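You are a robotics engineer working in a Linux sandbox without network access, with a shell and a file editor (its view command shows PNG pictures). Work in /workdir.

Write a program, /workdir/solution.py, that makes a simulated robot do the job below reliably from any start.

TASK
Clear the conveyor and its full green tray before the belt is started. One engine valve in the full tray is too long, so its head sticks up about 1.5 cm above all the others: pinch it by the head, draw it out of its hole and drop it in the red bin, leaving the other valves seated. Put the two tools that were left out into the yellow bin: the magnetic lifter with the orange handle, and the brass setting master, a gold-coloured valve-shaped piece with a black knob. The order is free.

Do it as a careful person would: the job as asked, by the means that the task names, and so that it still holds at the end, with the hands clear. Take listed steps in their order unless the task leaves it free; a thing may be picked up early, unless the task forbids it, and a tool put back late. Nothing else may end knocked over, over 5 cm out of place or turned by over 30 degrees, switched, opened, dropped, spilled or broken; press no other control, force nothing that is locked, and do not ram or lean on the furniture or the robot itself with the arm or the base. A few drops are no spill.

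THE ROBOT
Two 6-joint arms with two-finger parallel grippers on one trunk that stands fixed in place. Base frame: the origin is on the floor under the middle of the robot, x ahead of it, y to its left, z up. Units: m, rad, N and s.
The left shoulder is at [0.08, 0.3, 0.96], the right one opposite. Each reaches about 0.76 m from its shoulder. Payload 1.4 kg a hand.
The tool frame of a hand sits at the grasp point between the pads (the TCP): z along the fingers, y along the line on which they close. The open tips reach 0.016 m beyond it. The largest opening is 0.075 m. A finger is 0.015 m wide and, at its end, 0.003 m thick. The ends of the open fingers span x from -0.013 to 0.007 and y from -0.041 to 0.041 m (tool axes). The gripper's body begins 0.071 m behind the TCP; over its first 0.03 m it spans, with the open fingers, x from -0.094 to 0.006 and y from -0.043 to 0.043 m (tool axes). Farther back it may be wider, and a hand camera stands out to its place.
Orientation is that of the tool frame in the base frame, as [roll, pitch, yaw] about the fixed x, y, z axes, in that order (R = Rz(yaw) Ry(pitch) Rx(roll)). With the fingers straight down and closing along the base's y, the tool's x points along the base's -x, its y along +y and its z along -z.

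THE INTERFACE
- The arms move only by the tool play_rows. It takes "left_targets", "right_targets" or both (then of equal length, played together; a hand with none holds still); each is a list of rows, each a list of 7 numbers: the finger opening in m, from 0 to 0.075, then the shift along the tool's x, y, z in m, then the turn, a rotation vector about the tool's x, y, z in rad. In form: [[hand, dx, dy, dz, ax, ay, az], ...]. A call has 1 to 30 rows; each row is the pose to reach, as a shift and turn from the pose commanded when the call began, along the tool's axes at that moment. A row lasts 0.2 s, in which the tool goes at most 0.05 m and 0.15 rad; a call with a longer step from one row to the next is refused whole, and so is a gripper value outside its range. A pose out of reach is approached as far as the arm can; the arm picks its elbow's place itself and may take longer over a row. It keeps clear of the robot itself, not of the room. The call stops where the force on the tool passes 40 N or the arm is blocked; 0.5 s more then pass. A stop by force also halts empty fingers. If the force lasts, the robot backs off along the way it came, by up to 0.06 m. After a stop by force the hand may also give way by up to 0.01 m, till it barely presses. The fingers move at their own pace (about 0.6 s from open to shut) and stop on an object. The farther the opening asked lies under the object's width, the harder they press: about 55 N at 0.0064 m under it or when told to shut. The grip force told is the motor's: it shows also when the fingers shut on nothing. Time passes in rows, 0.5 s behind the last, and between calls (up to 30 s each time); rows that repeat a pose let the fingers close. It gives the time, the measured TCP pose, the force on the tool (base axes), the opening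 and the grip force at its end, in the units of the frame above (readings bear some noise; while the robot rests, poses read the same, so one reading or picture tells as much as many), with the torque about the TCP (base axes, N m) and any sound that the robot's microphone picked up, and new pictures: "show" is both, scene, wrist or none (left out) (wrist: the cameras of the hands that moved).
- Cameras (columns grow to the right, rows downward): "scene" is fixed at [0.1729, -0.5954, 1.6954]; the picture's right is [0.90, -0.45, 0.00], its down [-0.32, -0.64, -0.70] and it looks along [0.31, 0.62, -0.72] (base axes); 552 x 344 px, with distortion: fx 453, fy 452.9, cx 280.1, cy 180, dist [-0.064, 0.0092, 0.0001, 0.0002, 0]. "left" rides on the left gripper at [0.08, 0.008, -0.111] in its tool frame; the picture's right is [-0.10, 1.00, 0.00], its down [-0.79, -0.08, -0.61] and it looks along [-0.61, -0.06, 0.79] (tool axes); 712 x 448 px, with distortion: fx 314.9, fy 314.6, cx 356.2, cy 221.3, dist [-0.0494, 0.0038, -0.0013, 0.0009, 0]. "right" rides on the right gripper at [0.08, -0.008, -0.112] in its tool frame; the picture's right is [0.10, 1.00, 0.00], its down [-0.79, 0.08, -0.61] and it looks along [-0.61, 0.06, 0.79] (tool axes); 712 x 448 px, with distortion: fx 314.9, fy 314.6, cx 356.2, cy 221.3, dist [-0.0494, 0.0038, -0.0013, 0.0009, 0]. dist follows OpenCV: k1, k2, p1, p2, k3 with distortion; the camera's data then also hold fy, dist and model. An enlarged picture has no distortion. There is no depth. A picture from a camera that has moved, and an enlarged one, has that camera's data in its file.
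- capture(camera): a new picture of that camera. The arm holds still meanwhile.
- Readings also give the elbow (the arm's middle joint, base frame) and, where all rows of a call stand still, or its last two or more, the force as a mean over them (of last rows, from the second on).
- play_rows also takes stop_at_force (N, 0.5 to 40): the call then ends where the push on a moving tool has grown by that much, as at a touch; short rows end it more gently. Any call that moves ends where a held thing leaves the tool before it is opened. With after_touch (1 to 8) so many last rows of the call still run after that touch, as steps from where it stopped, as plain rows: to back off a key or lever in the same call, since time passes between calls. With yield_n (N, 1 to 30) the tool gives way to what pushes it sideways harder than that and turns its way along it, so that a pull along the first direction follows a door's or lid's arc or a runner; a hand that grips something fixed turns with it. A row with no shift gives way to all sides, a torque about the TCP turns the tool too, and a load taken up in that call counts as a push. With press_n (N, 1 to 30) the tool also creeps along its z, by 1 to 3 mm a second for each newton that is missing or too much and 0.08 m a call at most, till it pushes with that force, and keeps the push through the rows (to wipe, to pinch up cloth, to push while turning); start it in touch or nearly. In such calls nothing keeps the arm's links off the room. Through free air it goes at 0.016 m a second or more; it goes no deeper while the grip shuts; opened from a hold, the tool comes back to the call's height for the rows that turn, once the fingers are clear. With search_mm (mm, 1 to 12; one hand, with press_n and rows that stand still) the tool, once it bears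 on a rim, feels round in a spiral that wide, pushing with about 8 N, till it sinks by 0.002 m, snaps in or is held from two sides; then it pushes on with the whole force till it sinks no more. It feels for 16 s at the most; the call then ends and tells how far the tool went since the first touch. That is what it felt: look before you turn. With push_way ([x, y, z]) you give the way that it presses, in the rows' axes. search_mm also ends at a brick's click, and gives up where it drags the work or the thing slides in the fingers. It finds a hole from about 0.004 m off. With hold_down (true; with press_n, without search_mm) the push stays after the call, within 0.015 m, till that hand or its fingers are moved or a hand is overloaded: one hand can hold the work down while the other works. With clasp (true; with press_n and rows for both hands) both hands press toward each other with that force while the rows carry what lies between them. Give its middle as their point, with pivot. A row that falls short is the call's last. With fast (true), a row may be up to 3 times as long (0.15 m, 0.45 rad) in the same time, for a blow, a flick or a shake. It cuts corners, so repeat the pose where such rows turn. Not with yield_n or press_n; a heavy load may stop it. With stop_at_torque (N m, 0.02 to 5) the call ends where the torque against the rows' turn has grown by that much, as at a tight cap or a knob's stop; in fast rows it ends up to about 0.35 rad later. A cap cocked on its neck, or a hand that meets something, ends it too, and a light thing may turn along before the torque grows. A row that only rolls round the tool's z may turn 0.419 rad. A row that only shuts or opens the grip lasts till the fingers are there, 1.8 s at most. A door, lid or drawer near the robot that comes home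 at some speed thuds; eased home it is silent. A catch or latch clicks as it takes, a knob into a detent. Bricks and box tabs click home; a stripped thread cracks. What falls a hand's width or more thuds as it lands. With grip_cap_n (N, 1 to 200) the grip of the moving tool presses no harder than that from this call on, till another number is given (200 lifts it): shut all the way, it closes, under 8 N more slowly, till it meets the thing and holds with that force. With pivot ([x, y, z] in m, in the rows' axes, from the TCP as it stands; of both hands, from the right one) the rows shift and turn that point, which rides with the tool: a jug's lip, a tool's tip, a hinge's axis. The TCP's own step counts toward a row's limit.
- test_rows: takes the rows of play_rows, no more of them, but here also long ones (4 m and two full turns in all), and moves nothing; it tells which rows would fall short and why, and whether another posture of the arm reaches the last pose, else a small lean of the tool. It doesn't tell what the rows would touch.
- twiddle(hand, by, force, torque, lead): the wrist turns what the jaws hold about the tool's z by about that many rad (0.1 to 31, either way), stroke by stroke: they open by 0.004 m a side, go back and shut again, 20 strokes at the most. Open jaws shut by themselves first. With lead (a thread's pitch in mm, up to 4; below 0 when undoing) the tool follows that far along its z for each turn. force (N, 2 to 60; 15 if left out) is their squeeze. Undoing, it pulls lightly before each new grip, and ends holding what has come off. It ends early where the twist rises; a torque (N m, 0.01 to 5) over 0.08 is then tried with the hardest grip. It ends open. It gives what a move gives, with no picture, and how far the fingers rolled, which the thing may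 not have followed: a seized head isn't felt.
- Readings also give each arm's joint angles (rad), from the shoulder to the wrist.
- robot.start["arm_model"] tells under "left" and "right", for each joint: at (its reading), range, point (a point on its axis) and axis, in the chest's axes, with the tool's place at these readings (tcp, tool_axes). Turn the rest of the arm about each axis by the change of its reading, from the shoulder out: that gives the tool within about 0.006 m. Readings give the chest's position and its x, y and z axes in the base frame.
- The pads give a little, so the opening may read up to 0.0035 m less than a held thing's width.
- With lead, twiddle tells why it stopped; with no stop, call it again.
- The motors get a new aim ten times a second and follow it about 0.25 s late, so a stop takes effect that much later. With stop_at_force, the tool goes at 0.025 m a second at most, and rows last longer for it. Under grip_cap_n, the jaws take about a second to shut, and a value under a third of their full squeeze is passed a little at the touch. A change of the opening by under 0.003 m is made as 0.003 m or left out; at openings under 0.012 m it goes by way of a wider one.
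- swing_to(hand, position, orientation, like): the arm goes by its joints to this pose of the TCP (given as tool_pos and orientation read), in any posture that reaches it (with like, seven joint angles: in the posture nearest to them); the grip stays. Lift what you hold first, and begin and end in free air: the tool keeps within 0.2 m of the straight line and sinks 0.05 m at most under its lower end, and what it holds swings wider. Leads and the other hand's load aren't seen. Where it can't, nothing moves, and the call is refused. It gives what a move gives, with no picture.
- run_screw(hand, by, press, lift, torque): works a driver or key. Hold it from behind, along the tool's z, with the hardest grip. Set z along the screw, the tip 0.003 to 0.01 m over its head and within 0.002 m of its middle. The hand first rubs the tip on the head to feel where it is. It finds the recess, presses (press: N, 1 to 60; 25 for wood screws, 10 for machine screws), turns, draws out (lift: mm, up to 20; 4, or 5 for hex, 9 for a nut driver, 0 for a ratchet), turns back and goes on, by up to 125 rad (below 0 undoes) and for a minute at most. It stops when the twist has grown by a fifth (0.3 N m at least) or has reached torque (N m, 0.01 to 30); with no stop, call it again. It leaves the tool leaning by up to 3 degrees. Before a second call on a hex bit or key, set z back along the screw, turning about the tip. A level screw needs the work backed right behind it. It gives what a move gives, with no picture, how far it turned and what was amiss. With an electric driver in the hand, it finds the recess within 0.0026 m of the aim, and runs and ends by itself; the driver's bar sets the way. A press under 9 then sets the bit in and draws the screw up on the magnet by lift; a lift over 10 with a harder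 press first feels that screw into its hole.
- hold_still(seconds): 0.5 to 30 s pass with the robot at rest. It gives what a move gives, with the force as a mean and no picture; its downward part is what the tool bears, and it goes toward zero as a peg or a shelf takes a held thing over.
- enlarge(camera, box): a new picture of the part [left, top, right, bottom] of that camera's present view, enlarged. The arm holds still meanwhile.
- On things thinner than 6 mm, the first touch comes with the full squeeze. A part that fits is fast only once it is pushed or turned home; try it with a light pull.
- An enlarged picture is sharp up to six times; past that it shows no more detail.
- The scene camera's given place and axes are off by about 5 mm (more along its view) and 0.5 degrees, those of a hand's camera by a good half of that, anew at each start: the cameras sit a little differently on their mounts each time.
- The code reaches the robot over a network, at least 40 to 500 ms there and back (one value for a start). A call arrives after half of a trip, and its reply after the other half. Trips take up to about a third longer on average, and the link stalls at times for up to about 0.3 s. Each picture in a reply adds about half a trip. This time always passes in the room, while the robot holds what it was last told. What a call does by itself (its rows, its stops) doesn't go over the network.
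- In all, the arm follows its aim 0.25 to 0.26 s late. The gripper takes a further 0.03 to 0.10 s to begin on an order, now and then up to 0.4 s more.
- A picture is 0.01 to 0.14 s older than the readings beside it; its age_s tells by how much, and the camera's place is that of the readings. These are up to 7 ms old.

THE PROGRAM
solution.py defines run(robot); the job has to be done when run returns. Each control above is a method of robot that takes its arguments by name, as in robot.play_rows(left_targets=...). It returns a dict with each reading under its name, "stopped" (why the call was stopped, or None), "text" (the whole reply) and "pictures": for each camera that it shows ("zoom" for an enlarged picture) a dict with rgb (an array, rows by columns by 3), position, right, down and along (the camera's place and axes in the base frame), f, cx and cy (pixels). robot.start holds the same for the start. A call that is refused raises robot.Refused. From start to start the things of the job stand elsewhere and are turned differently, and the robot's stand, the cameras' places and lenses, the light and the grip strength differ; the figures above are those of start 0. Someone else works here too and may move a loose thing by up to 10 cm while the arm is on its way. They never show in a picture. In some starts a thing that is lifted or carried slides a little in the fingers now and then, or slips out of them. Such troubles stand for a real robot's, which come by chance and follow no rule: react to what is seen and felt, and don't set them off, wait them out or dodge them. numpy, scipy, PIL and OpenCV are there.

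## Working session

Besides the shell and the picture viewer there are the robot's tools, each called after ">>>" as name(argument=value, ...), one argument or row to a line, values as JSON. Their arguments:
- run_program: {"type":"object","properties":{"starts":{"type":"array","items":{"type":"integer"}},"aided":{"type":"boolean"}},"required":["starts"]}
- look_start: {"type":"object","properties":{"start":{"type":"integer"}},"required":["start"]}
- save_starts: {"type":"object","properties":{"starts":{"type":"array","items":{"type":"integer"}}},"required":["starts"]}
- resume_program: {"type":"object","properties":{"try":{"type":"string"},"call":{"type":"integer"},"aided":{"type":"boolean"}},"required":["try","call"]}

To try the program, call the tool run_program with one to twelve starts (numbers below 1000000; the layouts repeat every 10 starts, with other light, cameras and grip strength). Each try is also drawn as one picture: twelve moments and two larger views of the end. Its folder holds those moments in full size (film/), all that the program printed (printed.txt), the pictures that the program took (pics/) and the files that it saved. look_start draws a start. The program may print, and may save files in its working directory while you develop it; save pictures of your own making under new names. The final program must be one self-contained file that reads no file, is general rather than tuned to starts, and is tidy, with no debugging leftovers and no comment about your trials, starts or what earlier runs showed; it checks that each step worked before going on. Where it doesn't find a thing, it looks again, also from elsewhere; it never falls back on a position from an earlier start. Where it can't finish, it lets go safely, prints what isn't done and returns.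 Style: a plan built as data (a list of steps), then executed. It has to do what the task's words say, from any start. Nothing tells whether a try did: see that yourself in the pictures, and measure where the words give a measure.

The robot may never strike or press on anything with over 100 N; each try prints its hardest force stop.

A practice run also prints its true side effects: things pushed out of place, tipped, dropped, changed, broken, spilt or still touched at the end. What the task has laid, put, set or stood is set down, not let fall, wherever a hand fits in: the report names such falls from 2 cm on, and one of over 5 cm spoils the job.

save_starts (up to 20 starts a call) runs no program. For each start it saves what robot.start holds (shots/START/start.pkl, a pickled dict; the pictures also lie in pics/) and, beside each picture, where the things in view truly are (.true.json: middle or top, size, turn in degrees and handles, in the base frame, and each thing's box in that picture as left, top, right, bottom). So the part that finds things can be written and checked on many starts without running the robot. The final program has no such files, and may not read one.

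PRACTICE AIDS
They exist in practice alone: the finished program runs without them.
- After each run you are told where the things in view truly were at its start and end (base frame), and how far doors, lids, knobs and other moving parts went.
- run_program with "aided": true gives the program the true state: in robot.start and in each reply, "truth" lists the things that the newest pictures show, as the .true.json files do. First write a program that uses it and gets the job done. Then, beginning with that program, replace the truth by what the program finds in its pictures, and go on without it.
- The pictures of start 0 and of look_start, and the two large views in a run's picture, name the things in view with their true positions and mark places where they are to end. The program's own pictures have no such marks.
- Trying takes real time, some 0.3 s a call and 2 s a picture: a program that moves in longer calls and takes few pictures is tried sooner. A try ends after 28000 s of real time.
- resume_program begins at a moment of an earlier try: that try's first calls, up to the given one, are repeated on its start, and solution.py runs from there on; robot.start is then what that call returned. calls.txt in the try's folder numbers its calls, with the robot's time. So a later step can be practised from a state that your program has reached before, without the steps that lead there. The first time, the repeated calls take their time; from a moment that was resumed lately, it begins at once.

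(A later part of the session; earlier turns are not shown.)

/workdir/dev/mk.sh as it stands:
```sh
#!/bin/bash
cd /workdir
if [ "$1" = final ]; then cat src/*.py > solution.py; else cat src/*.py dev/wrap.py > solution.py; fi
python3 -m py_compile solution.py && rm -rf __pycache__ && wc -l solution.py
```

```bash
cd /workdir; cat src/e_job.py
```

```text
# ---------------------------------------------------------------- the steps

class Job:
    def __init__(self, robot):
        self.robot = robot
        self.hands = {side: Hand(robot, side) for side in ("left", "right")}
        self.scene = View(robot.start["pictures"]["scene"])
        self.scene_turn = np.eye(3)   # corrects the scene camera's stated axes
        self.cell = None
        self.doubtful = set(BIN_COLOURS)   # bins whose place is not sure
        self.hole = None              # the long valve's

    def go(self, hand, joints):
        hand.follow(plan_route(self.cell, hand, joints))

    def look_at(self, hand, target, distance=0.27, roll=None):
        self.go(hand, plan_look(self.cell, hand, target, distance, roll))
        return hand.look()

    def zoom(self, points):
        """An enlarged scene picture of the points."""
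        pixels = np.clip(self.scene.project(points), 0, self.scene.size)
        box = [*map(int, pixels.min(0)), *map(int, pixels.max(0))]
        view = View(self.robot.enlarge(camera="scene", box=box)["pictures"]["zoom"])
        return view.placed(self.scene.position, self.scene_turn @ view.axes)

    def outlooks(self, hand, first):
        """Views of the belt: of a likely place first, then all along it."""
        for target in [first] + [self.cell.point(0.15, along, BELT_Z) for along in (0.2, 0.38, 0.55, 0.08)]:
            try:
                joints = plan_look(self.cell, hand, target, 0.3)
            except Setback:
                continue
            self.go(hand, joints)
            yield hand.look()

    def find_tray(self):
        grid = flat_grid((0.25, -0.7), (0.85, 0.4), HEADS_Z, 0.005)
        green = np.nan_to_num(self.scene.sample(self.scene.green, grid)) > 0.25
        labels = ndimage.label(ndimage.binary_opening(ndimage.binary_closing(green, iterations=4), iterations=4))[0]
        if not labels.any():
            raise Setback("no green tray is in sight")
        tray = grid[labels == np.bincount(labels[labels > 0]).argmax()]
        view = self.zoom(tray[tray[:, 1] > tray[:, 1].max() - 0.4])
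        found = discover_lattice(view)
        locked = found and lock_on_heads(*found)
        if not locked:
            raise Setback("the heads in the tray cannot be made out")
        lattice = found[1]
        places = np.sort(to_local(locked[1], lattice.origin, lattice.yaw), 0)
        corner = lattice.nearest(lattice.origin + turn(UP, lattice.yaw) @ [places[1, 0], places[-2, 1], 0])
        self.scene_turn = locked[0].axes @ view.axes.T @ self.scene_turn
        self.scene = self.scene.placed(locked[0].position, locked[0].axes @ view.axes.T @ self.scene.axes)
        self.cell = Cell(lattice, corner - Cell(lattice, corner).miscount([locked[0]]))

    def calibrate(self, side):
        hand, cell = self.hands[side], self.cell
        inner = HEADS_SPAN / 2 - 0.1
        nearest = np.clip(to_local(hand.arm.points[0], cell.tray, cell.tray[2]), -inner, inner)
        target = cell.point(*(nearest + HEADS_SPAN / [2, -2]))
        shots, sightings = [], []
        for roll in (0, 0.9, -0.9, 0.45, -0.45, 1.3, -1.3):
            view = self.look_at(hand, target, roll=roll)
            shots.append((view.placed(hand.camera.position, hand.camera.axes), hand.opening))
            found = discover_lattice(view)
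            locked = found and lock_on_heads(*found)
            if locked:
                sightings.append((hand.joints, locked[0], found[1]))
                hand.fit_offsets(sightings, cell.lattice)
            if len(sightings) == 3:
                break
        hand.camera = hand.camera.placed(hand.camera.position + camera_offset(shots), hand.camera.axes)
        if len(sightings) < 2 or hand.fit_offsets(sightings, cell.lattice) > 3:
            raise Setback(f"the {side} hand's pictures of the tray do not agree")
        hand.shift = hand.shift + cell.miscount([hand.mounted(view, joints) for joints, view, _ in sightings])
        hand.calibrated = True

    def spot_bins(self, view):
        """Bring the bins up to date from the view. One that has gone from its place becomes doubtful."""
        bins = self.cell.bins
        for colour, shade in BIN_COLOURS.items():
            pose, fit = fit_bin(view, shade, self.cell.belt, bins.get(colour))
            if fit > 0.5:
                bins[colour] = pose
                self.doubtful.discard(colour)
            elif colour in bins and np.linalg.norm(pose[:2] - bins[colour][:2]) > 0.025:
                self.doubtful.add(colour)

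    def find_bins(self, hand):
        self.spot_bins(self.zoom(self.cell.belt))
        self.doubtful = set(BIN_COLOURS)
        likely = np.mean([*self.cell.bins.values()] or [self.cell.point(0.15, 0.3)], 0)
        for view in self.outlooks(hand, np.r_[likely[:2], BIN_RIM_Z]):
            self.spot_bins(view)
            if not self.doubtful:
                return
        raise Setback(f"the {min(self.doubtful)} bin is not in sight")

    def spot_rod(self, view, rod):
        """Bring the rod's place up to date from the view; tells whether it shows."""
        best = 0.45, None
        for part, corners, support, bounds in self.cell.resting_places(view, rod):
            def prior(poses):
                ends = poses[:, :3] + np.array([-0.5, 0.5])[:, None, None] * rod.length * direction(poses[:, 3])
                return 20 * np.maximum(box_distance(ends, *bounds, 2.0) - 0.003, 0).sum(0)

            pose, fit = fit_rod(part, rod, rod_seeds(part, rod, corners, support), prior=prior)
            best = max(best, (fit, pose), key=lambda option: option[0])
        if best[1] is not None:
            self.cell.lying[rod] = best[1]
        return best[1] is not None

    def find_rod(self, hand, rod):
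        likely = self.cell.lying.pop(rod, hand.pose()[0])
        for view in self.outlooks(hand, np.r_[likely[:2], BELT_Z]):
            self.spot_bins(view)
            if self.spot_rod(view, rod):
                return
        raise Setback(f"the {rod.name} is not in sight")

    def survey(self, side):
        view = self.zoom(self.cell.belt)
        self.spot_bins(view)
        for rod in (LIFTER, MASTER):
            self.spot_rod(view, rod)
        self.find_bins(self.hands[side])

    def pick(self, hand, rod, colour):
        cell, options = self.cell, []
        for side in (-1, 1):
            row, worth = plan_grasp(cell, hand, rod, side)
            p, R = grasp_pose(rod, cell.lying[rod], row)
            load = Load(rod, (cell.lying[rod][:3] - p) @ R, direction(*cell.lying[rod][3:]) @ R, rod.grip_width)
            later = plan_release(cell, hand, load, cell.bins[colour], hand.solve(p, R)[5])[1]
            options.append((worth + later - side, worth, row))
        _, worth, row = min(options, key=lambda option: option[0])
        if worth > 20:
            raise Setback(f"the {rod.name} lies where the fingers cannot take it")
        hand.grip(row[5])
        for height in (0.07, 0.025, 0.0):
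            pose = cell.lying[rod]
            joints = hand.arm.raised(hand.solve(*grasp_pose(rod, pose, row)), height)
            if height > 0.05:
                self.go(hand, joints)
            hand.settle(joints, 0.002 + height / 10)
            new, fit = fit_rod(hand.look(), rod, pose, (0.008, 0.008, 0, 0.08, 0))
            if fit < 0.28 or apart(rod, new, pose) > 0.008 + height / 7:
                raise Setback(f"the {rod.name} is no longer where it was seen")
            cell.lying[rod] = new
        self.take(hand, rod, cell.lying[rod], rod.grip_width)
        hand.follow([hand.arm.raised(hand.joints, 0.06)], step=0.015)
        hand.check_load(hand.look())

    def take(self, hand, rod, pose, width):
        opening = hand.asked
        hand.grip(0)
        if not max(0.001, width - 0.006) < hand.opening < width + 0.005:
            hand.grip(opening)
            raise Setback(f"the fingers missed the {rod.name}")
        p, R = hand.pose()
        hand.load = Load(rod, (pose[:3] - p) @ R * [1, 0, 1], unit(direction(*pose[3:]) @ R * [1, 0, 1]), hand.opening)
        self.cell.lying.pop(rod, None)

    def put(self, hand, colour):
        cell, load, row = self.cell, hand.load, None
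        for height in (0.085, 0.075, 0.0):
            row, worth = plan_release(cell, hand, load, cell.bins[colour], hand.joints[5], row)
            joints = hand.arm.raised(hand.solve(*release_pose(load, cell.bins[colour], row)), height)
            if height:
                self.go(hand, joints)
            hand.settle(joints, 0.003 + height / 30)
            view = hand.look()
            self.spot_bins(view)
            hand.check_load(view)
            if colour in self.doubtful:
                raise Setback(f"the {colour} bin is no longer where it was seen")
        p, R = hand.pose()
        axis = R @ load.axis
        cell.lying[load.rod] = np.r_[(p + R @ load.middle)[:2], BIN_FLOOR_Z + load.rod.rest_height,
                                     np.arctan2(axis[1], axis[0]), load.rod.rest_slope]
        hand.load = None
        hand.grip(load.width + LET_GO)
        hand.follow([hand.arm.raised(hand.joints, 0.085)], step=0.015)

    def stow(self, side, rod, colour):
        hand = self.hands[side]
        if self.doubtful:
            self.find_bins(hand)
        if not hand.load:
            self.find_rod(hand, rod)
            if self.cell.holder(rod) == colour:
                return
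            self.pick(hand, rod, colour)
        self.put(hand, colour)
        if not self.spot_rod(hand.look(), rod):
            self.find_rod(hand, rod)
        if self.cell.holder(rod) != colour:
            raise Setback(f"the {rod.name} did not end in the {colour} bin")

    def find_long_valve(self, hand):
        cell = self.cell
        holes, votes = cell.holes, 0
        spots = [(0.12, -0.22, 0), (0.12, -0.1, -0.9), (0.12, -0.35, 0.9), (0.25, -0.1, 0), (0.25, -0.35, 0), (0, -0.22, 0)]
        for across, along, roll in spots:
            locked = lock_on_heads(self.look_at(hand, cell.point(across, along), 0.24, roll), cell.lattice)
            if locked:
                votes = votes + np.nan_to_num(standing_out(locked[0], holes)) * locked[0].sees(holes, 25)
                if votes.max() > 0.3:
                    return holes[votes.argmax()]
        raise Setback("no valve is seen to stand out")

    def draw(self, hand):
        head = self.hole + HEAD_RISES[0] * UP
        p, R = plan_draw(self.cell, hand, head)
        hand.grip(HEAD_OPENING)
        self.go(hand, hand.solve(p + 0.05 * UP, R))
        for height in (0.05, 0.02, 0.0):
            hand.settle(hand.solve(p + height * UP, R), 0.0015 + height / 10)
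            view = hand.look()
            locked = lock_on_heads(view, self.cell.lattice)
            if locked:
                p = view.position + view.axes @ locked[0].axes.T @ (head - locked[0].position) - R @ HEAD_PINCH
        if np.linalg.norm(hand.pose()[0] - p) > 0.002:
            hand.settle(hand.solve(p, R), 0.0015)
        middle = p + R @ HEAD_PINCH - (VALVE.length / 2 - 0.001) * UP
        self.take(hand, VALVE, np.r_[middle, 0, np.pi / 2], 2 * HEAD_RADIUS)
        for low, high in ((0, 0.03), (0.03, 0.06), (0.06, DRAW)):
            hand.follow([hand.solve(p + height * UP, R) for height in np.arange(high, low + 0.001, -0.005)[::-1]])
        hand.follow([hand.arm.raised(hand.joints, 0.03)], step=0.01)
        hand.check_load(hand.look())

    def reject(self, side, colour):
        hand = self.hands[side]
        if not hand.load:
            try:
                self.hole = self.find_long_valve(hand)
            except Setback:
                if self.hole is None:
                    raise
            else:
                self.draw(hand)
        self.stow(side, VALVE, colour)

    def back_off(self):
        """Take any hand that is down among the things straight up."""
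        for hand in self.hands.values():
            lowest = hand.balls(hand.joints, hand.opening, hand.load)[0][:, 2].min()
            if lowest < BIN_RIM_Z + 0.02:
                hand.follow([hand.arm.raised(hand.joints, BIN_RIM_Z + 0.03 - lowest)], step=0.015)

    def park(self, side):
        hand = self.hands[side]
        self.go(hand, hand.home)


Step = namedtuple("Step", "aim action arguments needs", defaults=[(), ()])
PLAN = [
    Step("find the tray", Job.find_tray),
    Step("calibrate the left hand", Job.calibrate, ["left"], ["find the tray"]),
    Step("find the bins", Job.survey, ["left"], ["find the tray"]),
    Step("put the lifter into the yellow bin", Job.stow, ["left", LIFTER, "yellow"], ["calibrate the left hand"]),
    Step("put the master into the yellow bin", Job.stow, ["left", MASTER, "yellow"], ["calibrate the left hand"]),
    Step("take the left hand away", Job.park, ["left"], ["find the tray"]),
    Step("calibrate the right hand", Job.calibrate, ["right"], ["find the tray"]),
    Step("drop the long valve into the red bin", Job.reject, ["right", "red"], ["calibrate the right hand"]),
    Step("take the right hand away", Job.park, ["right"], ["find the tray"]),
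]
ATTEMPTS = 4


def attempt(job, step):
    """Carry out a step, again after each setback; tells whether it got done."""
    for count in range(ATTEMPTS):
        try:
            if count:
                job.back_off()
            step.action(job, *step.arguments)
            return True
        except Setback as setback:
            print(f"{step.aim}: {setback}")
    return False


def run(robot):
    job, undone = Job(robot), []
    for step in PLAN:
        if set(step.needs) & set(undone) or not attempt(job, step):
            undone.append(step.aim)
    print("not done: " + "; ".join(undone) if undone else "all done")
```

```bash
cd /workdir; dev/mk.sh; cat dev/v.py dev/c.py dev/lib.py; ls runs
```

```text
1313 solution.py
from lib import *
a=sys.argv[1:]; kw=dict(cols=2,scale=1,gamma=0.7,marks=1)
while '=' in a[0]: k,v=a.pop(0).split('='); kw[k]=float(v)
ims=[]
for x in a:
    if not x.isdigit() or x[0]=='0' and len(x)==3: L=runlog(x); name=x; continue
    d=L['views'][int(x)]; im=overlay(d,kw['gamma'],kw['marks']); cv2.putText(im,f"{name} {x} {d['where']}",(4,im.shape[0]-6),0,0.5,(0,255,255),1,cv2.LINE_AA); ims.append(im)
tile(ims,int(kw['cols']),scale=kw['scale'])
from lib import *
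L=runlog(sys.argv[1]); lo,hi=int(sys.argv[2]),int(sys.argv[3]); prev={}
for n,w,h,k,o in L['calls']:
    p=np.array(o[h+'_tool_pos']); R=Rotation.from_euler('xyz',o[h+'_orientation']).as_matrix(); rows=np.array(k[h+'_targets'])
    if h in prev and lo<=n<=hi:
        p0,R0=prev[h]; print(n,len(rows),'cmd',(R0@rows[-1,1:4]*1000).round(1),np.degrees(R0@rows[-1,4:]).round(1),'moved',((p-p0)*1000).round(1),np.degrees(rotation_vector(R@R0.T)).round(1),'q',np.array(o[h+'_joint angles'])[[0,1,3,4,5,6]],'F',o[h+'_contact_force'],o[h+'_opening'])
    prev[h]=p,R
import glob, json, pickle, os, sys, time
_src=''.join(open(f).read() for f in sorted(glob.glob('/workdir/src/*.py')))
open('/workdir/dev/_sol.py','w').write(_src)
from _sol import *
import _sol
np.set_printoptions(precision=3,suppress=True,linewidth=190)
def load(path):
    d=json.load(open(path.replace('.png','.json'))); d['rgb']=cv2.imread(path)[...,::-1]; return View(d)
def truth(s):
    T={}
    for c in ('scene','left','right'):
        for t in json.load(open(f'/workdir/shots/{s%10}/pics/000_{c}.true.json'))['things']: T[t['name']]=t
    return T
def show(v,gamma=0.7): return np.ascontiguousarray(((v.rgb/255.)**gamma*255).astype(np.uint8)[...,::-1])
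def poly(im,v,P,col): cv2.polylines(im,[(v.project(np.asarray(P))*16).astype(np.int32)],False,col,1,cv2.LINE_AA,4)
def draw_rod(im,v,rod,pose,col=(255,0,255)):
    m,a=pose[:3],direction(pose[3],pose[4]); l=unit(np.cross(a,m-v.position))
    pts=[(s-rod.length/2,r) for s0,s1,r0,_,t in rod.parts for s,r in ((s0,0.003 if t else r0),(s0+t,r0),(s1,r0))]
    poly(im,v,[m+a*s+l*r for s,r in pts]+[m+a*s-l*r for s,r in pts[::-1]]+[m+a*pts[0][0]+l*pts[0][1]],col)
def draw_bin(im,v,pose,col=(255,255,0)):
    for h,z in ((BIN_RIM,BIN_RIM_Z),(BIN_BASE,BELT_Z)):
        c=np.array([[1,1],[1,-1],[-1,-1],[-1,1],[1,1]])*h; P=np.c_[c,np.zeros(5)]@turn(UP,pose[2]).T+[pose[0],pose[1],z]
        poly(im,v,np.concatenate([np.linspace(a,b,8) for a,b in zip(P,P[1:])]),col)
def tile(ims,cols=2,out='/tmp/m.png',scale=1):
    H=max(i.shape[0] for i in ims); W=max(i.shape[1] for i in ims); M=np.zeros((H*((len(ims)+cols-1)//cols),W*cols,3),np.uint8)
    for k,i in enumerate(ims): M[(k//cols)*H:(k//cols)*H+i.shape[0],(k%cols)*W:(k%cols)*W+i.shape[1]]=i
    cv2.imwrite(out,M if scale==1 else cv2.resize(M,None,fx=scale,fy=scale,interpolation=cv2.INTER_AREA))
def unpack(d):
    v=View.__new__(View); v.rgb=cv2.imdecode(d['png'],1).astype(np.float32); v.size=np.array(v.rgb.shape[1::-1])
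    v.blind=np.unpackbits(d['blind'])[:v.size.prod()].reshape(v.rgb.shape[:2])
    for k in ('position','axes','focal','centre','dist'): setattr(v,k,d[k])
    return v
def runlog(name): return pickle.load(open(glob.glob(f'/workdir/runs/{name}*/log.pkl')[0],'rb'))
RODS={r.name:r for r in (LIFTER,MASTER,VALVE)}
def overlay(d,gamma=0.7,marks=True):
    v=unpack(d['view']); im=show(v,gamma)
    if marks and d['cell']:
        for p in d['cell']['bins'].values(): draw_bin(im,v,p)
        for n,p in d['cell']['lying'].items(): draw_rod(im,v,RODS[n],p)
        if d.get('load'):
            n,m,a=d['load']; p,R=d['pose']; a=R@a; draw_rod(im,v,RODS[n],np.r_[p+R@m,np.arctan2(a[1],a[0]),np.arcsin(a[2])],(0,255,0))
        cv2.drawContours(im,cv2.findContours(v.blind.copy(),cv2.RETR_LIST,cv2.CHAIN_APPROX_NONE)[0],-1,(90,60,0),1)
    return im
002_start3
003_start8
004_start2
004_start3
004_start8
005_start2
005_start3
005_start8
006_start2
006_start3
006_start8
007_start8
008_start8
009_start8
010_start0
010_start2
010_start3
```

>>> run_program(
  starts=[3,2,6,4],
  aided=true,
)

```text
start 3: the program ran to its end; ended at 385 s after 136 calls; force stops 0; side effects: none; picture: runs/011_start3/film.png
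truly, at the start (base frame, m): long engine valve middle [0.582, -0.188, 0.881], turned -180.0 degrees; reject bin middle [0.488, 0.179, 0.835], turned -90.0 degrees; brass setting master middle [0.468, 0.318, 0.814], turned 180.0 degrees; rework bin middle [0.616, 0.138, 0.835], turned -92.0 degrees; magnetic lifter middle [0.59, 0.377, 0.814], turned 180.0 degrees; engine valve middle [0.372, -0.447, 0.882], turned 180.0 degrees; engine valve middle [0.372, -0.4, 0.882], turned -180.0 degrees; engine valve middle [0.395, -0.47, 0.882], turned -180.0 degrees; engine valve middle [0.395, -0.423, 0.882], turned -180.0 degrees; engine valve middle [0.372, -0.353, 0.882], turned 180.0 degrees; engine valve middle [0.395, -0.376, 0.882], turned 180.0 degrees; engine valve middle [0.419, -0.447, 0.882], turned -180.0 degrees; engine valve middle [0.419, -0.4, 0.882], turned 180.0 degrees; engine valve middle [0.442, -0.47, 0.882], turned 180.0 degrees; engine valve middle [0.395, -0.329, 0.882], turned -180.0 degrees; engine valve middle [0.442, -0.423, 0.882], turned -180.0 degrees
truly, at the end (base frame, m): long engine valve middle [0.483, 0.201, 0.817], turned 45.0 degrees; reject bin middle [0.488, 0.177, 0.835], turned -89.0 degrees; brass setting master middle [0.603, 0.146, 0.818], turned 167.0 degrees; rework bin middle [0.616, 0.138, 0.835], turned -92.0 degrees; magnetic lifter middle [0.638, 0.137, 0.818], turned 170.0 degrees; leak tester flap middle [0.827, 0.31, 1.016], turned to 100.0 degrees (shut 0.0, open 100.0); engine valve middle [0.512, -0.024, 0.882], turned 180.0 degrees; engine valve middle [0.558, -0.024, 0.882], turned 180.0 degrees; engine valve middle [0.465, -0.024, 0.882], turned -180.0 degrees; engine valve middle [0.605, -0.024, 0.882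], turned 180.0 degrees; engine valve middle [0.419, -0.024, 0.882], turned -180.0 degrees; engine valve middle [0.651, -0.024, 0.882], turned -180.0 degrees; engine valve middle [0.535, -0.047, 0.882], turned 180.0 degrees; engine valve middle [0.488, -0.047, 0.882], turned 180.0 degrees; engine valve middle [0.582, -0.047, 0.882], turned -180.0 degrees; engine valve middle [0.442, -0.047, 0.882], turned 180.0 degrees
truly, parts that move: leak tester flap turns from 0 (shut) to 100 (open) degrees: 100 at the start, 100 to 100 on the way, 100 at the end
[106] drop the long valve into the red bin: the long valve did not end in the red bin
[121] drop the long valve into the red bin: the long valve lies where the fingers cannot take it
CRASH ets": rows}, **options)
                   ~~~~~~~~~~~~~~~~~~~~^^^^^^^^^^^^^^^^^^^^^^^^^^^^^^^^^^^^^^^^^^^^^
  File "solution.py", line 1270, in call
    o = getattr(s.r, name)(**k); _S["n"] += 1; s.see(o)
                                               ~~~~~^^^
  File "solution.py", line 1267, in see
    if old is None or np.abs(np.subtract(old["centre"], t["centre"])).max() > 0.0015: _say("  truth", t["name"], t["centre"], t["yaw"], t["tilt"])
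                                                                                                                              ~^^^^^^^
KeyError: 'yaw'

start 2: the program ran to its end; ended at 298 s after 123 calls; force stops 0; side effects: none; picture: runs/011_start2/film.png
truly, at the start (base frame, m): long engine valve middle [0.582, -0.238, 0.881], turned -180.0 degrees; reject bin middle [0.488, 0.129, 0.835], turned -90.0 degrees; brass setting master middle [0.468, 0.268, 0.814], turned 180.0 degrees; rework bin middle [0.616, 0.062, 0.835], turned 91.0 degrees; magnetic lifter middle [0.59, 0.327, 0.814], turned 180.0 degrees; engine valve middle [0.372, -0.45, 0.882], turned -180.0 degrees; engine valve middle [0.372, -0.497, 0.882], turned 180.0 degrees; engine valve middle [0.372, -0.403, 0.882], turned 180.0 degrees; engine valve middle [0.395, -0.473, 0.882], turned -180.0 degrees; engine valve middle [0.395, -0.426, 0.882], turned 180.0 degrees; engine valve middle [0.372, -0.356, 0.882], turned 180.0 degrees; engine valve middle [0.395, -0.52, 0.882], turned -180.0 degrees; engine valve middle [0.395, -0.379, 0.882], turned -180.0 degrees; engine valve middle [0.419, -0.45, 0.882], turned 180.0 degrees; engine valve middle [0.419, -0.497, 0.882], turned -180.0 degrees; engine valve middle [0.419, -0.403, 0.882], turned 180.0 degrees
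truly, at the end (base frame, m): long engine valve middle [0.489, 0.158, 0.817], turned 38.0 degrees; reject bin middle [0.488, 0.129, 0.835], turned -90.0 degrees; brass setting master middle [0.612, 0.068, 0.818], turned 172.0 degrees; rework bin middle [0.616, 0.062, 0.835], turned 91.0 degrees; magnetic lifter middle [0.641, 0.054, 0.818], turned 173.0 degrees; engine valve middle [0.372, -0.497, 0.882], turned 180.0 degrees; engine valve middle [0.372, -0.45, 0.882], turned -180.0 degrees; engine valve middle [0.395, -0.473, 0.882], turned -180.0 degrees; engine valve middle [0.372, -0.403, 0.882], turned 180.0 degrees; engine valve middle [0.395, -0.52, 0.882], turned -180.0 degrees; engine valve middle [0.395, -0.426, 0.882], turned 180.0 degrees; engine valve middle [0.419, -0.497, 0.882], turned -180.0 degrees; engine valve middle [0.419, -0.45, 0.882], turned 180.0 degrees; engine valve middle [0.395, -0.379, 0.882], turned -180.0 degrees; engine valve middle [0.372, -0.356, 0.882], turned 180.0 degrees; engine valve middle [0.419, -0.403, 0.882], turned 180.0 degrees
[123] all done

start 6: the program ran to its end; ended at 340 s after 133 calls; force stops 0; side effects: none; picture: runs/011_start6/film.png
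truly, at the start (base frame, m): long engine valve middle [0.582, -0.238, 0.881], turned -180.0 degrees; reject bin middle [0.488, 0.129, 0.835], turned -90.0 degrees; brass setting master middle [0.468, 0.268, 0.814], turned 180.0 degrees; rework bin middle [0.608, 0.13, 0.835], turned -90.0 degrees; magnetic lifter middle [0.59, 0.327, 0.814], turned 180.0 degrees; engine valve middle [0.372, -0.45, 0.882], turned -180.0 degrees; engine valve middle [0.372, -0.497, 0.882], turned 180.0 degrees; engine valve middle [0.372, -0.403, 0.882], turned 180.0 degrees; engine valve middle [0.395, -0.473, 0.882], turned -180.0 degrees; engine valve middle [0.395, -0.426, 0.882], turned 180.0 degrees; engine valve middle [0.395, -0.52, 0.882], turned -180.0 degrees; engine valve middle [0.372, -0.356, 0.882], turned 180.0 degrees; engine valve middle [0.395, -0.379, 0.882], turned -180.0 degrees; engine valve middle [0.419, -0.45, 0.882], turned 180.0 degrees; engine valve middle [0.419, -0.497, 0.882], turned -180.0 degrees; engine valve middle [0.419, -0.403, 0.882], turned 180.0 degrees
truly, at the end (base frame, m): long engine valve middle [0.475, 0.152, 0.817], turned -169.0 degrees; reject bin middle [0.488, 0.129, 0.835], turned -90.0 degrees; brass setting master middle [0.583, 0.136, 0.818], turned 20.0 degrees; rework bin middle [0.608, 0.13, 0.835], turned -90.0 degrees; magnetic lifter middle [0.631, 0.132, 0.818], turned 170.0 degrees; engine valve middle [0.558, -0.074, 0.882], turned -180.0 degrees; engine valve middle [0.512, -0.074, 0.882], turned 180.0 degrees; engine valve middle [0.605, -0.074, 0.882], turned -180.0 degrees; engine valve middle [0.465, -0.074, 0.882], turned -180.0 degrees; leak tester flap middle [0.827, 0.26, 1.016], turned to 100.0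 degrees (shut 0.0, open 100.0); engine valve middle [0.651, -0.074, 0.882], turned -180.0 degrees; engine valve middle [0.535, -0.097, 0.882], turned -180.0 degrees; engine valve middle [0.582, -0.097, 0.882], turned -180.0 degrees; engine valve middle [0.419, -0.074, 0.882], turned -180.0 degrees; engine valve middle [0.488, -0.097, 0.882], turned 180.0 degrees; engine valve middle [0.628, -0.097, 0.882], turned -180.0 degrees
truly, parts that move: leak tester flap turns from 0 (shut) to 100 (open) degrees: 100 at the start, 100 to 100 on the way, 100 at the end
[119] drop the long valve into the red bin: the long valve did not end in the red bin
CRASH ets": rows}, **options)
                   ~~~~~~~~~~~~~~~~~~~~^^^^^^^^^^^^^^^^^^^^^^^^^^^^^^^^^^^^^^^^^^^^^
  File "solution.py", line 1270, in call
    o = getattr(s.r, name)(**k); _S["n"] += 1; s.see(o)
                                               ~~~~~^^^
  File "solution.py", line 1267, in see
    if old is None or np.abs(np.subtract(old["centre"], t["centre"])).max() > 0.0015: _say("  truth", t["name"], t["centre"], t["yaw"], t["tilt"])
                                                                                                                              ~^^^^^^^
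KeyError: 'yaw'

start 4: the program ran to its end; ended at 424 s after 167 calls; force stops 0; side effects: none; picture: runs/011_start4/film.png
truly, at the start (base frame, m): long engine valve middle [0.582, -0.188, 0.881], turned -180.0 degrees; reject bin middle [0.488, 0.179, 0.835], turned -90.0 degrees; brass setting master middle [0.468, 0.318, 0.814], turned 180.0 degrees; rework bin middle [0.608, 0.18, 0.835], turned -90.0 degrees; magnetic lifter middle [0.59, 0.377, 0.814], turned 180.0 degrees; engine valve middle [0.372, -0.447, 0.882], turned 180.0 degrees; engine valve middle [0.372, -0.4, 0.882], turned -180.0 degrees; engine valve middle [0.395, -0.47, 0.882], turned -180.0 degrees; engine valve middle [0.395, -0.423, 0.882], turned -180.0 degrees; engine valve middle [0.395, -0.376, 0.882], turned 180.0 degrees; engine valve middle [0.419, -0.447, 0.882], turned -180.0 degrees; engine valve middle [0.419, -0.4, 0.882], turned 180.0 degrees; engine valve middle [0.442, -0.47, 0.882], turned 180.0 degrees; engine valve middle [0.395, -0.329, 0.882], turned -180.0 degrees; engine valve middle [0.442, -0.423, 0.882], turned -180.0 degrees; engine valve middle [0.372, -0.306, 0.882], turned 180.0 degrees
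truly, at the end (base frame, m): long engine valve middle [0.448, 0.184, 0.813], turned -10.0 degrees; reject bin middle [0.507, 0.177, 0.835], turned -91.0 degrees; brass setting master middle [0.592, 0.189, 0.818], turned 165.0 degrees; rework bin middle [0.617, 0.181, 0.835], turned -90.0 degrees; magnetic lifter middle [0.627, 0.184, 0.818], turned 163.0 degrees; engine valve middle [0.372, -0.447, 0.882], turned 180.0 degrees; engine valve middle [0.395, -0.47, 0.882], turned -180.0 degrees; engine valve middle [0.372, -0.4, 0.882], turned -180.0 degrees; engine valve middle [0.395, -0.423, 0.882], turned -180.0 degrees; engine valve middle [0.376, -0.6, 0.882], turned -180.0 degrees; engine valve middle [0.4, -0.576, 0.882], turned -180.0 degrees; engine valve middle [0.442, -0.47, 0.882], turned 180.0 degrees; engine valve middle [0.395, -0.376, 0.882], turned 180.0 degrees; engine valve middle [0.372, -0.353, 0.882], turned 180.0 degrees; engine valve middle [0.419, -0.4, 0.882], turned 180.0 degrees; engine valve middle [0.4, -0.623, 0.882], turned -180.0 degrees
[118] drop the long valve into the red bin: the red bin is no longer where it was seen
[135] drop the long valve into the red bin: the long valve did not end in the red bin
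[150] drop the long valve into the red bin: the long valve lies where the fingers cannot take it
[165] drop the long valve into the red bin: the long valve lies where the fingers cannot take it
[167] not done: drop the long valve into the red bin
```

```bash
cd /workdir; sed -i 's/t\["centre"\], t\["yaw"\], t\["tilt"\])/t["centre"], t.get("yaw"), t.get("tilt"))/' dev/wrap.py; awk '/^\[ ?(9[0-9]|1[0-4][0-9]) /' runs/011_start4/dbg.txt | cut -c1-190
```

```text
[ 90  211.1]   truth green parts tray [0.547, -0.247, 0.881] 180.0 0
[ 95  215.0] settle 6 calls err [ 0.5 -0.1  1.8] 0.4 F [-2.1  0.2  2.5]
[ 96  215.8] view 32 reject>draw [ 0.5711 -0.1929  0.9473] 0.0442
[ 96  215.8] lock (17, array([ 1.1, -1.6, -3. ]), array([-0.86, -0.23, -0.21]))
[102  220.7] settle 6 calls err [0.8 0.  1.7] 0.3 F [2.7 1.  6.1]
[103  222.1]   truth long engine valve [0.582, -0.19, 0.881] -171.0 5
[103  222.1] grip 0 -> 0.0256 58.3
[104  223.9]   truth long engine valve [0.582, -0.19, 0.892] -178.0 6
[105  225.7]   truth long engine valve [0.579, -0.188, 0.931] -178.0 5
[106  228.1]   truth long engine valve [0.59, -0.188, 0.987] -178.0 8
[107  229.5]   truth long engine valve [0.572, -0.194, 1.005] -179.0 7
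[108  230.3] view 33 reject>draw [ 0.5545 -0.1994  1.0719] 0.0259
[108  230.3] fit_rod long v [ 0.0352  0.0515  0.     -2.281   0.    ] 0.29
[108  230.3] load [ 0.0359 -0.      0.0533] [-0.6383  0.     -0.7698] world [ 0.5608 -0.1997  1.008 ]
[108  230.3] plan_release [ 1.1531  0.7699  1.5176  0.015  -0.0018  0.    ] axis [ 0.38 -0.73  0.58] 5.51
[109  237.9]   truth long engine valve [0.48, 0.167, 0.917] -178.0 47
[110  238.7]   truth long engine valve [0.477, 0.171, 0.911] -177.0 48
[110  238.7] settle 1 calls err [-0.  -2.4 -0.8] 0.4 F [4.6 1.  1.2]
[111  239.4] view 34 reject>stow>put [0.4842 0.1252 0.9645] 0.0259
[111  239.4] fit_bin 0 [0.4885 0.1902 1.5412] 0.47
[111  239.4] fit_bin 2 [0.6156 0.1891 1.5101] 0.45
[111  239.4] fit_rod long v [ 0.029   0.0598  0.     -2.1393  0.    ] 0.43
[111  239.4] load [0.029  0.     0.0598] [-0.5383 -0.     -0.8427] world [0.4741 0.1737 0.9202]
[111  239.4] plan_release [ 1.2385  0.7939  1.5533  0.0134 -0.0013  0.    ] axis [ 0.31 -0.74  0.6 ] 5.62
[112  245.0]   truth long engine valve [0.465, 0.179, 0.909] -173.0 50
[113  245.8]   truth long engine valve [0.47, 0.174, 0.908] -173.0 50
[113  245.8] settle 1 calls err [1.  0.2 0.5] 0.4 F [2.4 1.9 0.8]
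[114  246.6] view 35 reject>stow>put [0.4826 0.1262 0.9604] 0.0259
[114  246.6] fit_bin 0 [0.4927 0.1899 1.5133] 0.47
[114  246.6] fit_bin 2 [0.6192 0.1883 1.488 ] 0.42
[114  246.6] fit_rod long v [ 0.0138  0.0714  0.     -1.8579  0.    ] 0.52
[114  246.6] load [0.0138 0.     0.0714] [-0.2832 -0.     -0.9591] world [0.4861 0.1789 0.9104]
[114  246.6] plan_release [ 1.2756  0.8365  1.5898  0.0106 -0.001   0.    ] axis [ 0.06 -0.77  0.64] 6.29
[115  253.2]   truth long engine valve [0.469, 0.178, 0.852] -171.0 52
[116  254.0]   truth long engine valve [0.468, 0.177, 0.844] -171.0 52
[117  254.8] settle 3 calls err [ 0.8 -0.1 -1.6] 0.3 F [-10.1  -6.4  -0.7]
[118  255.6] view 36 reject>stow>put [0.4826 0.1289 0.8954] 0.0259
[118  255.6] fit_bin 0 [0.4964 0.1964 1.5556] 0.44
[118  255.6] fit_bin 2 [0.6174 0.1722 1.5531] 0.26
[118  255.6] fit_rod long v [ 0.0066  0.0729  0.     -1.7051  0.    ] 0.53
[118  255.6] load [0.0066 0.     0.0729] [-0.1339 -0.     -0.991 ] world [0.4921 0.1824 0.8465]
[118  255.6] PRINT drop the long valve into the red bin: the red bin is no longer where it was seen
[119  259.2]   truth long engine valve [0.452, 0.166, 0.912] -171.0 53
[119  259.2]   truth reject bin [0.486, 0.178, 0.835] -89.0 0
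[120  259.2] view 37 reject>stow>find_bins  
[120  259.2] fit_bin 0 [0.4877 0.1701 1.5764] 0.72
[120  259.2] fit_bin 2 [0.6079 0.1712 1.5474] 0.75
[121  264.1]   truth long engine valve [0.491, 0.145, 0.965] 137.0 52
[122  264.9] view 38 reject>stow>find_bins>outlooks [0.4832 0.0946 1.0159] 0.0259
[122  264.9] fit_bin 0 [0.486  0.1756 1.567 ] 0.56
[122  264.9] fit_bin 2 [0.6116 0.1816 1.5301] 0.63
[122  264.9] plan_release [ 0.9415  0.9416  1.1542  0.0113 -0.0032  0.0001] axis [-0.35 -0.69  0.63] 5.98
[123  272.6]   truth long engine valve [0.449, 0.168, 0.918] -176.0 43
[124  273.4]   truth long engine valve [0.446, 0.168, 0.917] -175.0 43
[124  273.4] settle 1 calls err [-0.8  0.1  0.1] 0.2 F [6.7 6.6 0.5]
[125  274.2] view 39 reject>stow>put [0.4405 0.1212 0.9716] 0.0259
[125  274.2] fit_bin 0 [0.4943 0.181  1.539 ] 0.45
[125  274.2] fit_bin 2 [0.6162 0.1782 1.5156] 0.39
[125  274.2] fit_rod long v [-0.0097  0.0794  0.     -1.4514  0.    ] 0.54
[125  274.2] load [-0.0097  0.      0.0794] [ 0.1191 -0.     -0.9929] world [0.4868 0.1696 0.9278]
[125  274.2] plan_release [ 1.1101  0.9163  1.0926  0.0126 -0.0024  0.0001] axis [-0.46 -0.69  0.56] 5.53
[126  281.0]   truth long engine valve [0.43, 0.168, 0.916] -163.0 41
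[127  282.0]   truth long engine valve [0.429, 0.167, 0.905] -163.0 41
[127  282.0] settle 1 calls err [-1.6  2.2  1.5] 0.4 F [-2.8 -2.3 -0.3]
[128  282.8] view 40 reject>stow>put [0.4331 0.122  0.9614] 0.0259
[128  282.8] fit_bin 0 [0.4959 0.1826 1.559 ] 0.5
[128  282.8] fit_bin 2 [0.6171 0.1735 1.5536] 0.35
[128  282.8] fit_rod long v [-0.0048  0.0787  0.     -1.5069  0.    ] 0.51
[128  282.8] load [-0.0048  0.      0.0787] [ 0.0638 -0.     -0.998 ] world [0.4652 0.1775 0.9155]
[128  282.8] plan_release [ 1.0803  0.9217  1.071   0.0146 -0.0015  0.0001] axis [-0.43 -0.69  0.58] 5.13
[129  290.1]   truth long engine valve [0.448, 0.184, 0.847] -163.0 42
[129  290.1]   truth reject bin [0.508, 0.181, 0.835] -90.0 0
[129  290.1]   truth brass setting master [0.589, 0.189, 0.818] 166.0 83
[129  290.1]   truth rework bin [0.613, 0.181, 0.835] -90.0 0
[129  290.1]   truth magnetic lifter [0.623, 0.184, 0.818] 163.0 90
[131  291.7]   truth long engine valve [0.451, 0.186, 0.846] -163.0 42
[131  291.7]   truth reject bin [0.511, 0.182, 0.835] -90.0 0
[131  291.7]   truth brass setting master [0.592, 0.189, 0.818] 165.0 83
[131  291.7]   truth rework bin [0.616, 0.181, 0.835] -90.0 0
[131  291.7]   truth magnetic lifter [0.626, 0.184, 0.818] 163.0 90
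[131  291.7] settle 3 calls err [0.2 4.  8.2] 1.8 F [-6.7 -4.2  4.7]
[132  292.5] view 41 reject>stow>put [0.4542 0.1395 0.9011] 0.0259
[132  292.5] fit_bin 0 [0.4829 0.1813 1.5914] 0.27
[132  292.5] fit_bin 2 [0.6122 0.1792 1.4763] 0.18
[132  292.5] fit_rod long v [ 0.0201  0.0831  0.     -1.8474  0.    ] 0.64
[132  292.5] load [0.0201 0.     0.0831] [-0.2731 -0.     -0.962 ] world [0.4668 0.2028 0.845 ]
[133  295.8]   truth long engine valve [0.451, 0.184, 0.813] -12.0 84
[133  295.8] grip 0.0356 -> 0.0358 0.1
[134  297.6]   truth long engine valve [0.448, 0.184, 0.813] -10.0 84
[134  297.6]   truth reject bin [0.507, 0.177, 0.835] -91.0 0
[135  298.4] view 42 reject>stow [0.4411 0.1172 0.9475] 0.0358
[135  298.4] fit_rod long v [ 0.6006  0.3713  0.8135 -0.1909  0.102 ] 0.71
[135  298.4] fit_rod long v [ 0.5296  0.1753  0.8175 -1.684   0.102 ] 0.61
[135  298.4] PRINT drop the long valve into the red bin: the long valve did not end in the red bin
[137  305.8] view 43 reject>find_long_valve>look_at [ 0.4554 -0.247   1.0523] 0.0358
[137  305.8] lock (90, array([ 0.5,  0.9, -0.9]), array([-0.35, -0.15,  0.15]))
[137  305.8] holes [ 0.511 -0.032]0.06 [ 0.464 -0.031]-0.04 [ 0.716 -0.48 ]-0.12
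[139  311.6] view 44 reject>find_long_valve>look_at [ 0.4425 -0.0974  1.0228] 0.0358
[139  311.6] lock (47, array([ 2.5, -0.3,  0.1]), array([-0.53,  0.06, -0.08]))
[139  311.6] holes [ 0.37  -0.077]-0.11 [ 0.393 -0.1  ]-0.11 [ 0.369 -0.123]-0.12
[142  321.4] view 45 reject>find_long_valve>look_at [ 0.4477 -0.4229  1.0278] 0.0358
[142  321.4] lock (54, array([ 0. , -1.2,  1.7]), array([0.58, 0.33, 0.1 ]))
[142  321.4] holes [ 0.389 -0.381]-0.14 [ 0.412 -0.405]-0.19 [ 0.388 -0.428]-0.20
[144  328.2] view 46 reject>find_long_valve>look_at [ 0.5531 -0.1341  1.0388] 0.0358
[144  328.2] lock (49, array([ 0.8, -2.4, -3.2]), array([-0.7 ,  0.01, -0.04]))
[144  328.2] holes [ 0.511 -0.032]-0.03 [ 0.717 -0.386]-0.41 [ 0.558 -0.032]-0.42
[146  332.4] view 47 reject>find_long_valve>look_at [ 0.5601 -0.368   1.0349] 0.0358
[146  332.4] lock (59, array([-1.2,  0.6, -3. ]), array([-0.25, -0.04, -0.17]))
[146  332.4] holes [ 0.579 -0.197]0.21 [ 0.716 -0.48 ]-0.13 [ 0.65  -0.127]-0.22
[148  336.9] view 48 reject>find_long_valve>look_at [ 0.3609 -0.2323  1.0368] 0.0358
[148  336.9] lock (77, array([ 0.9,  0.3, -0.1]), array([-0.32, -0.13, -0.1 ]))
[148  336.9] holes [ 0.418 -0.03 ]0.04 [ 0.464 -0.031]-0.01 [ 0.716 -0.48 ]-0.12
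```

```bash
cd /workdir/dev; python3 v.py 011_start4 32 33 34 35 36 39
```

```text
(no output)
```

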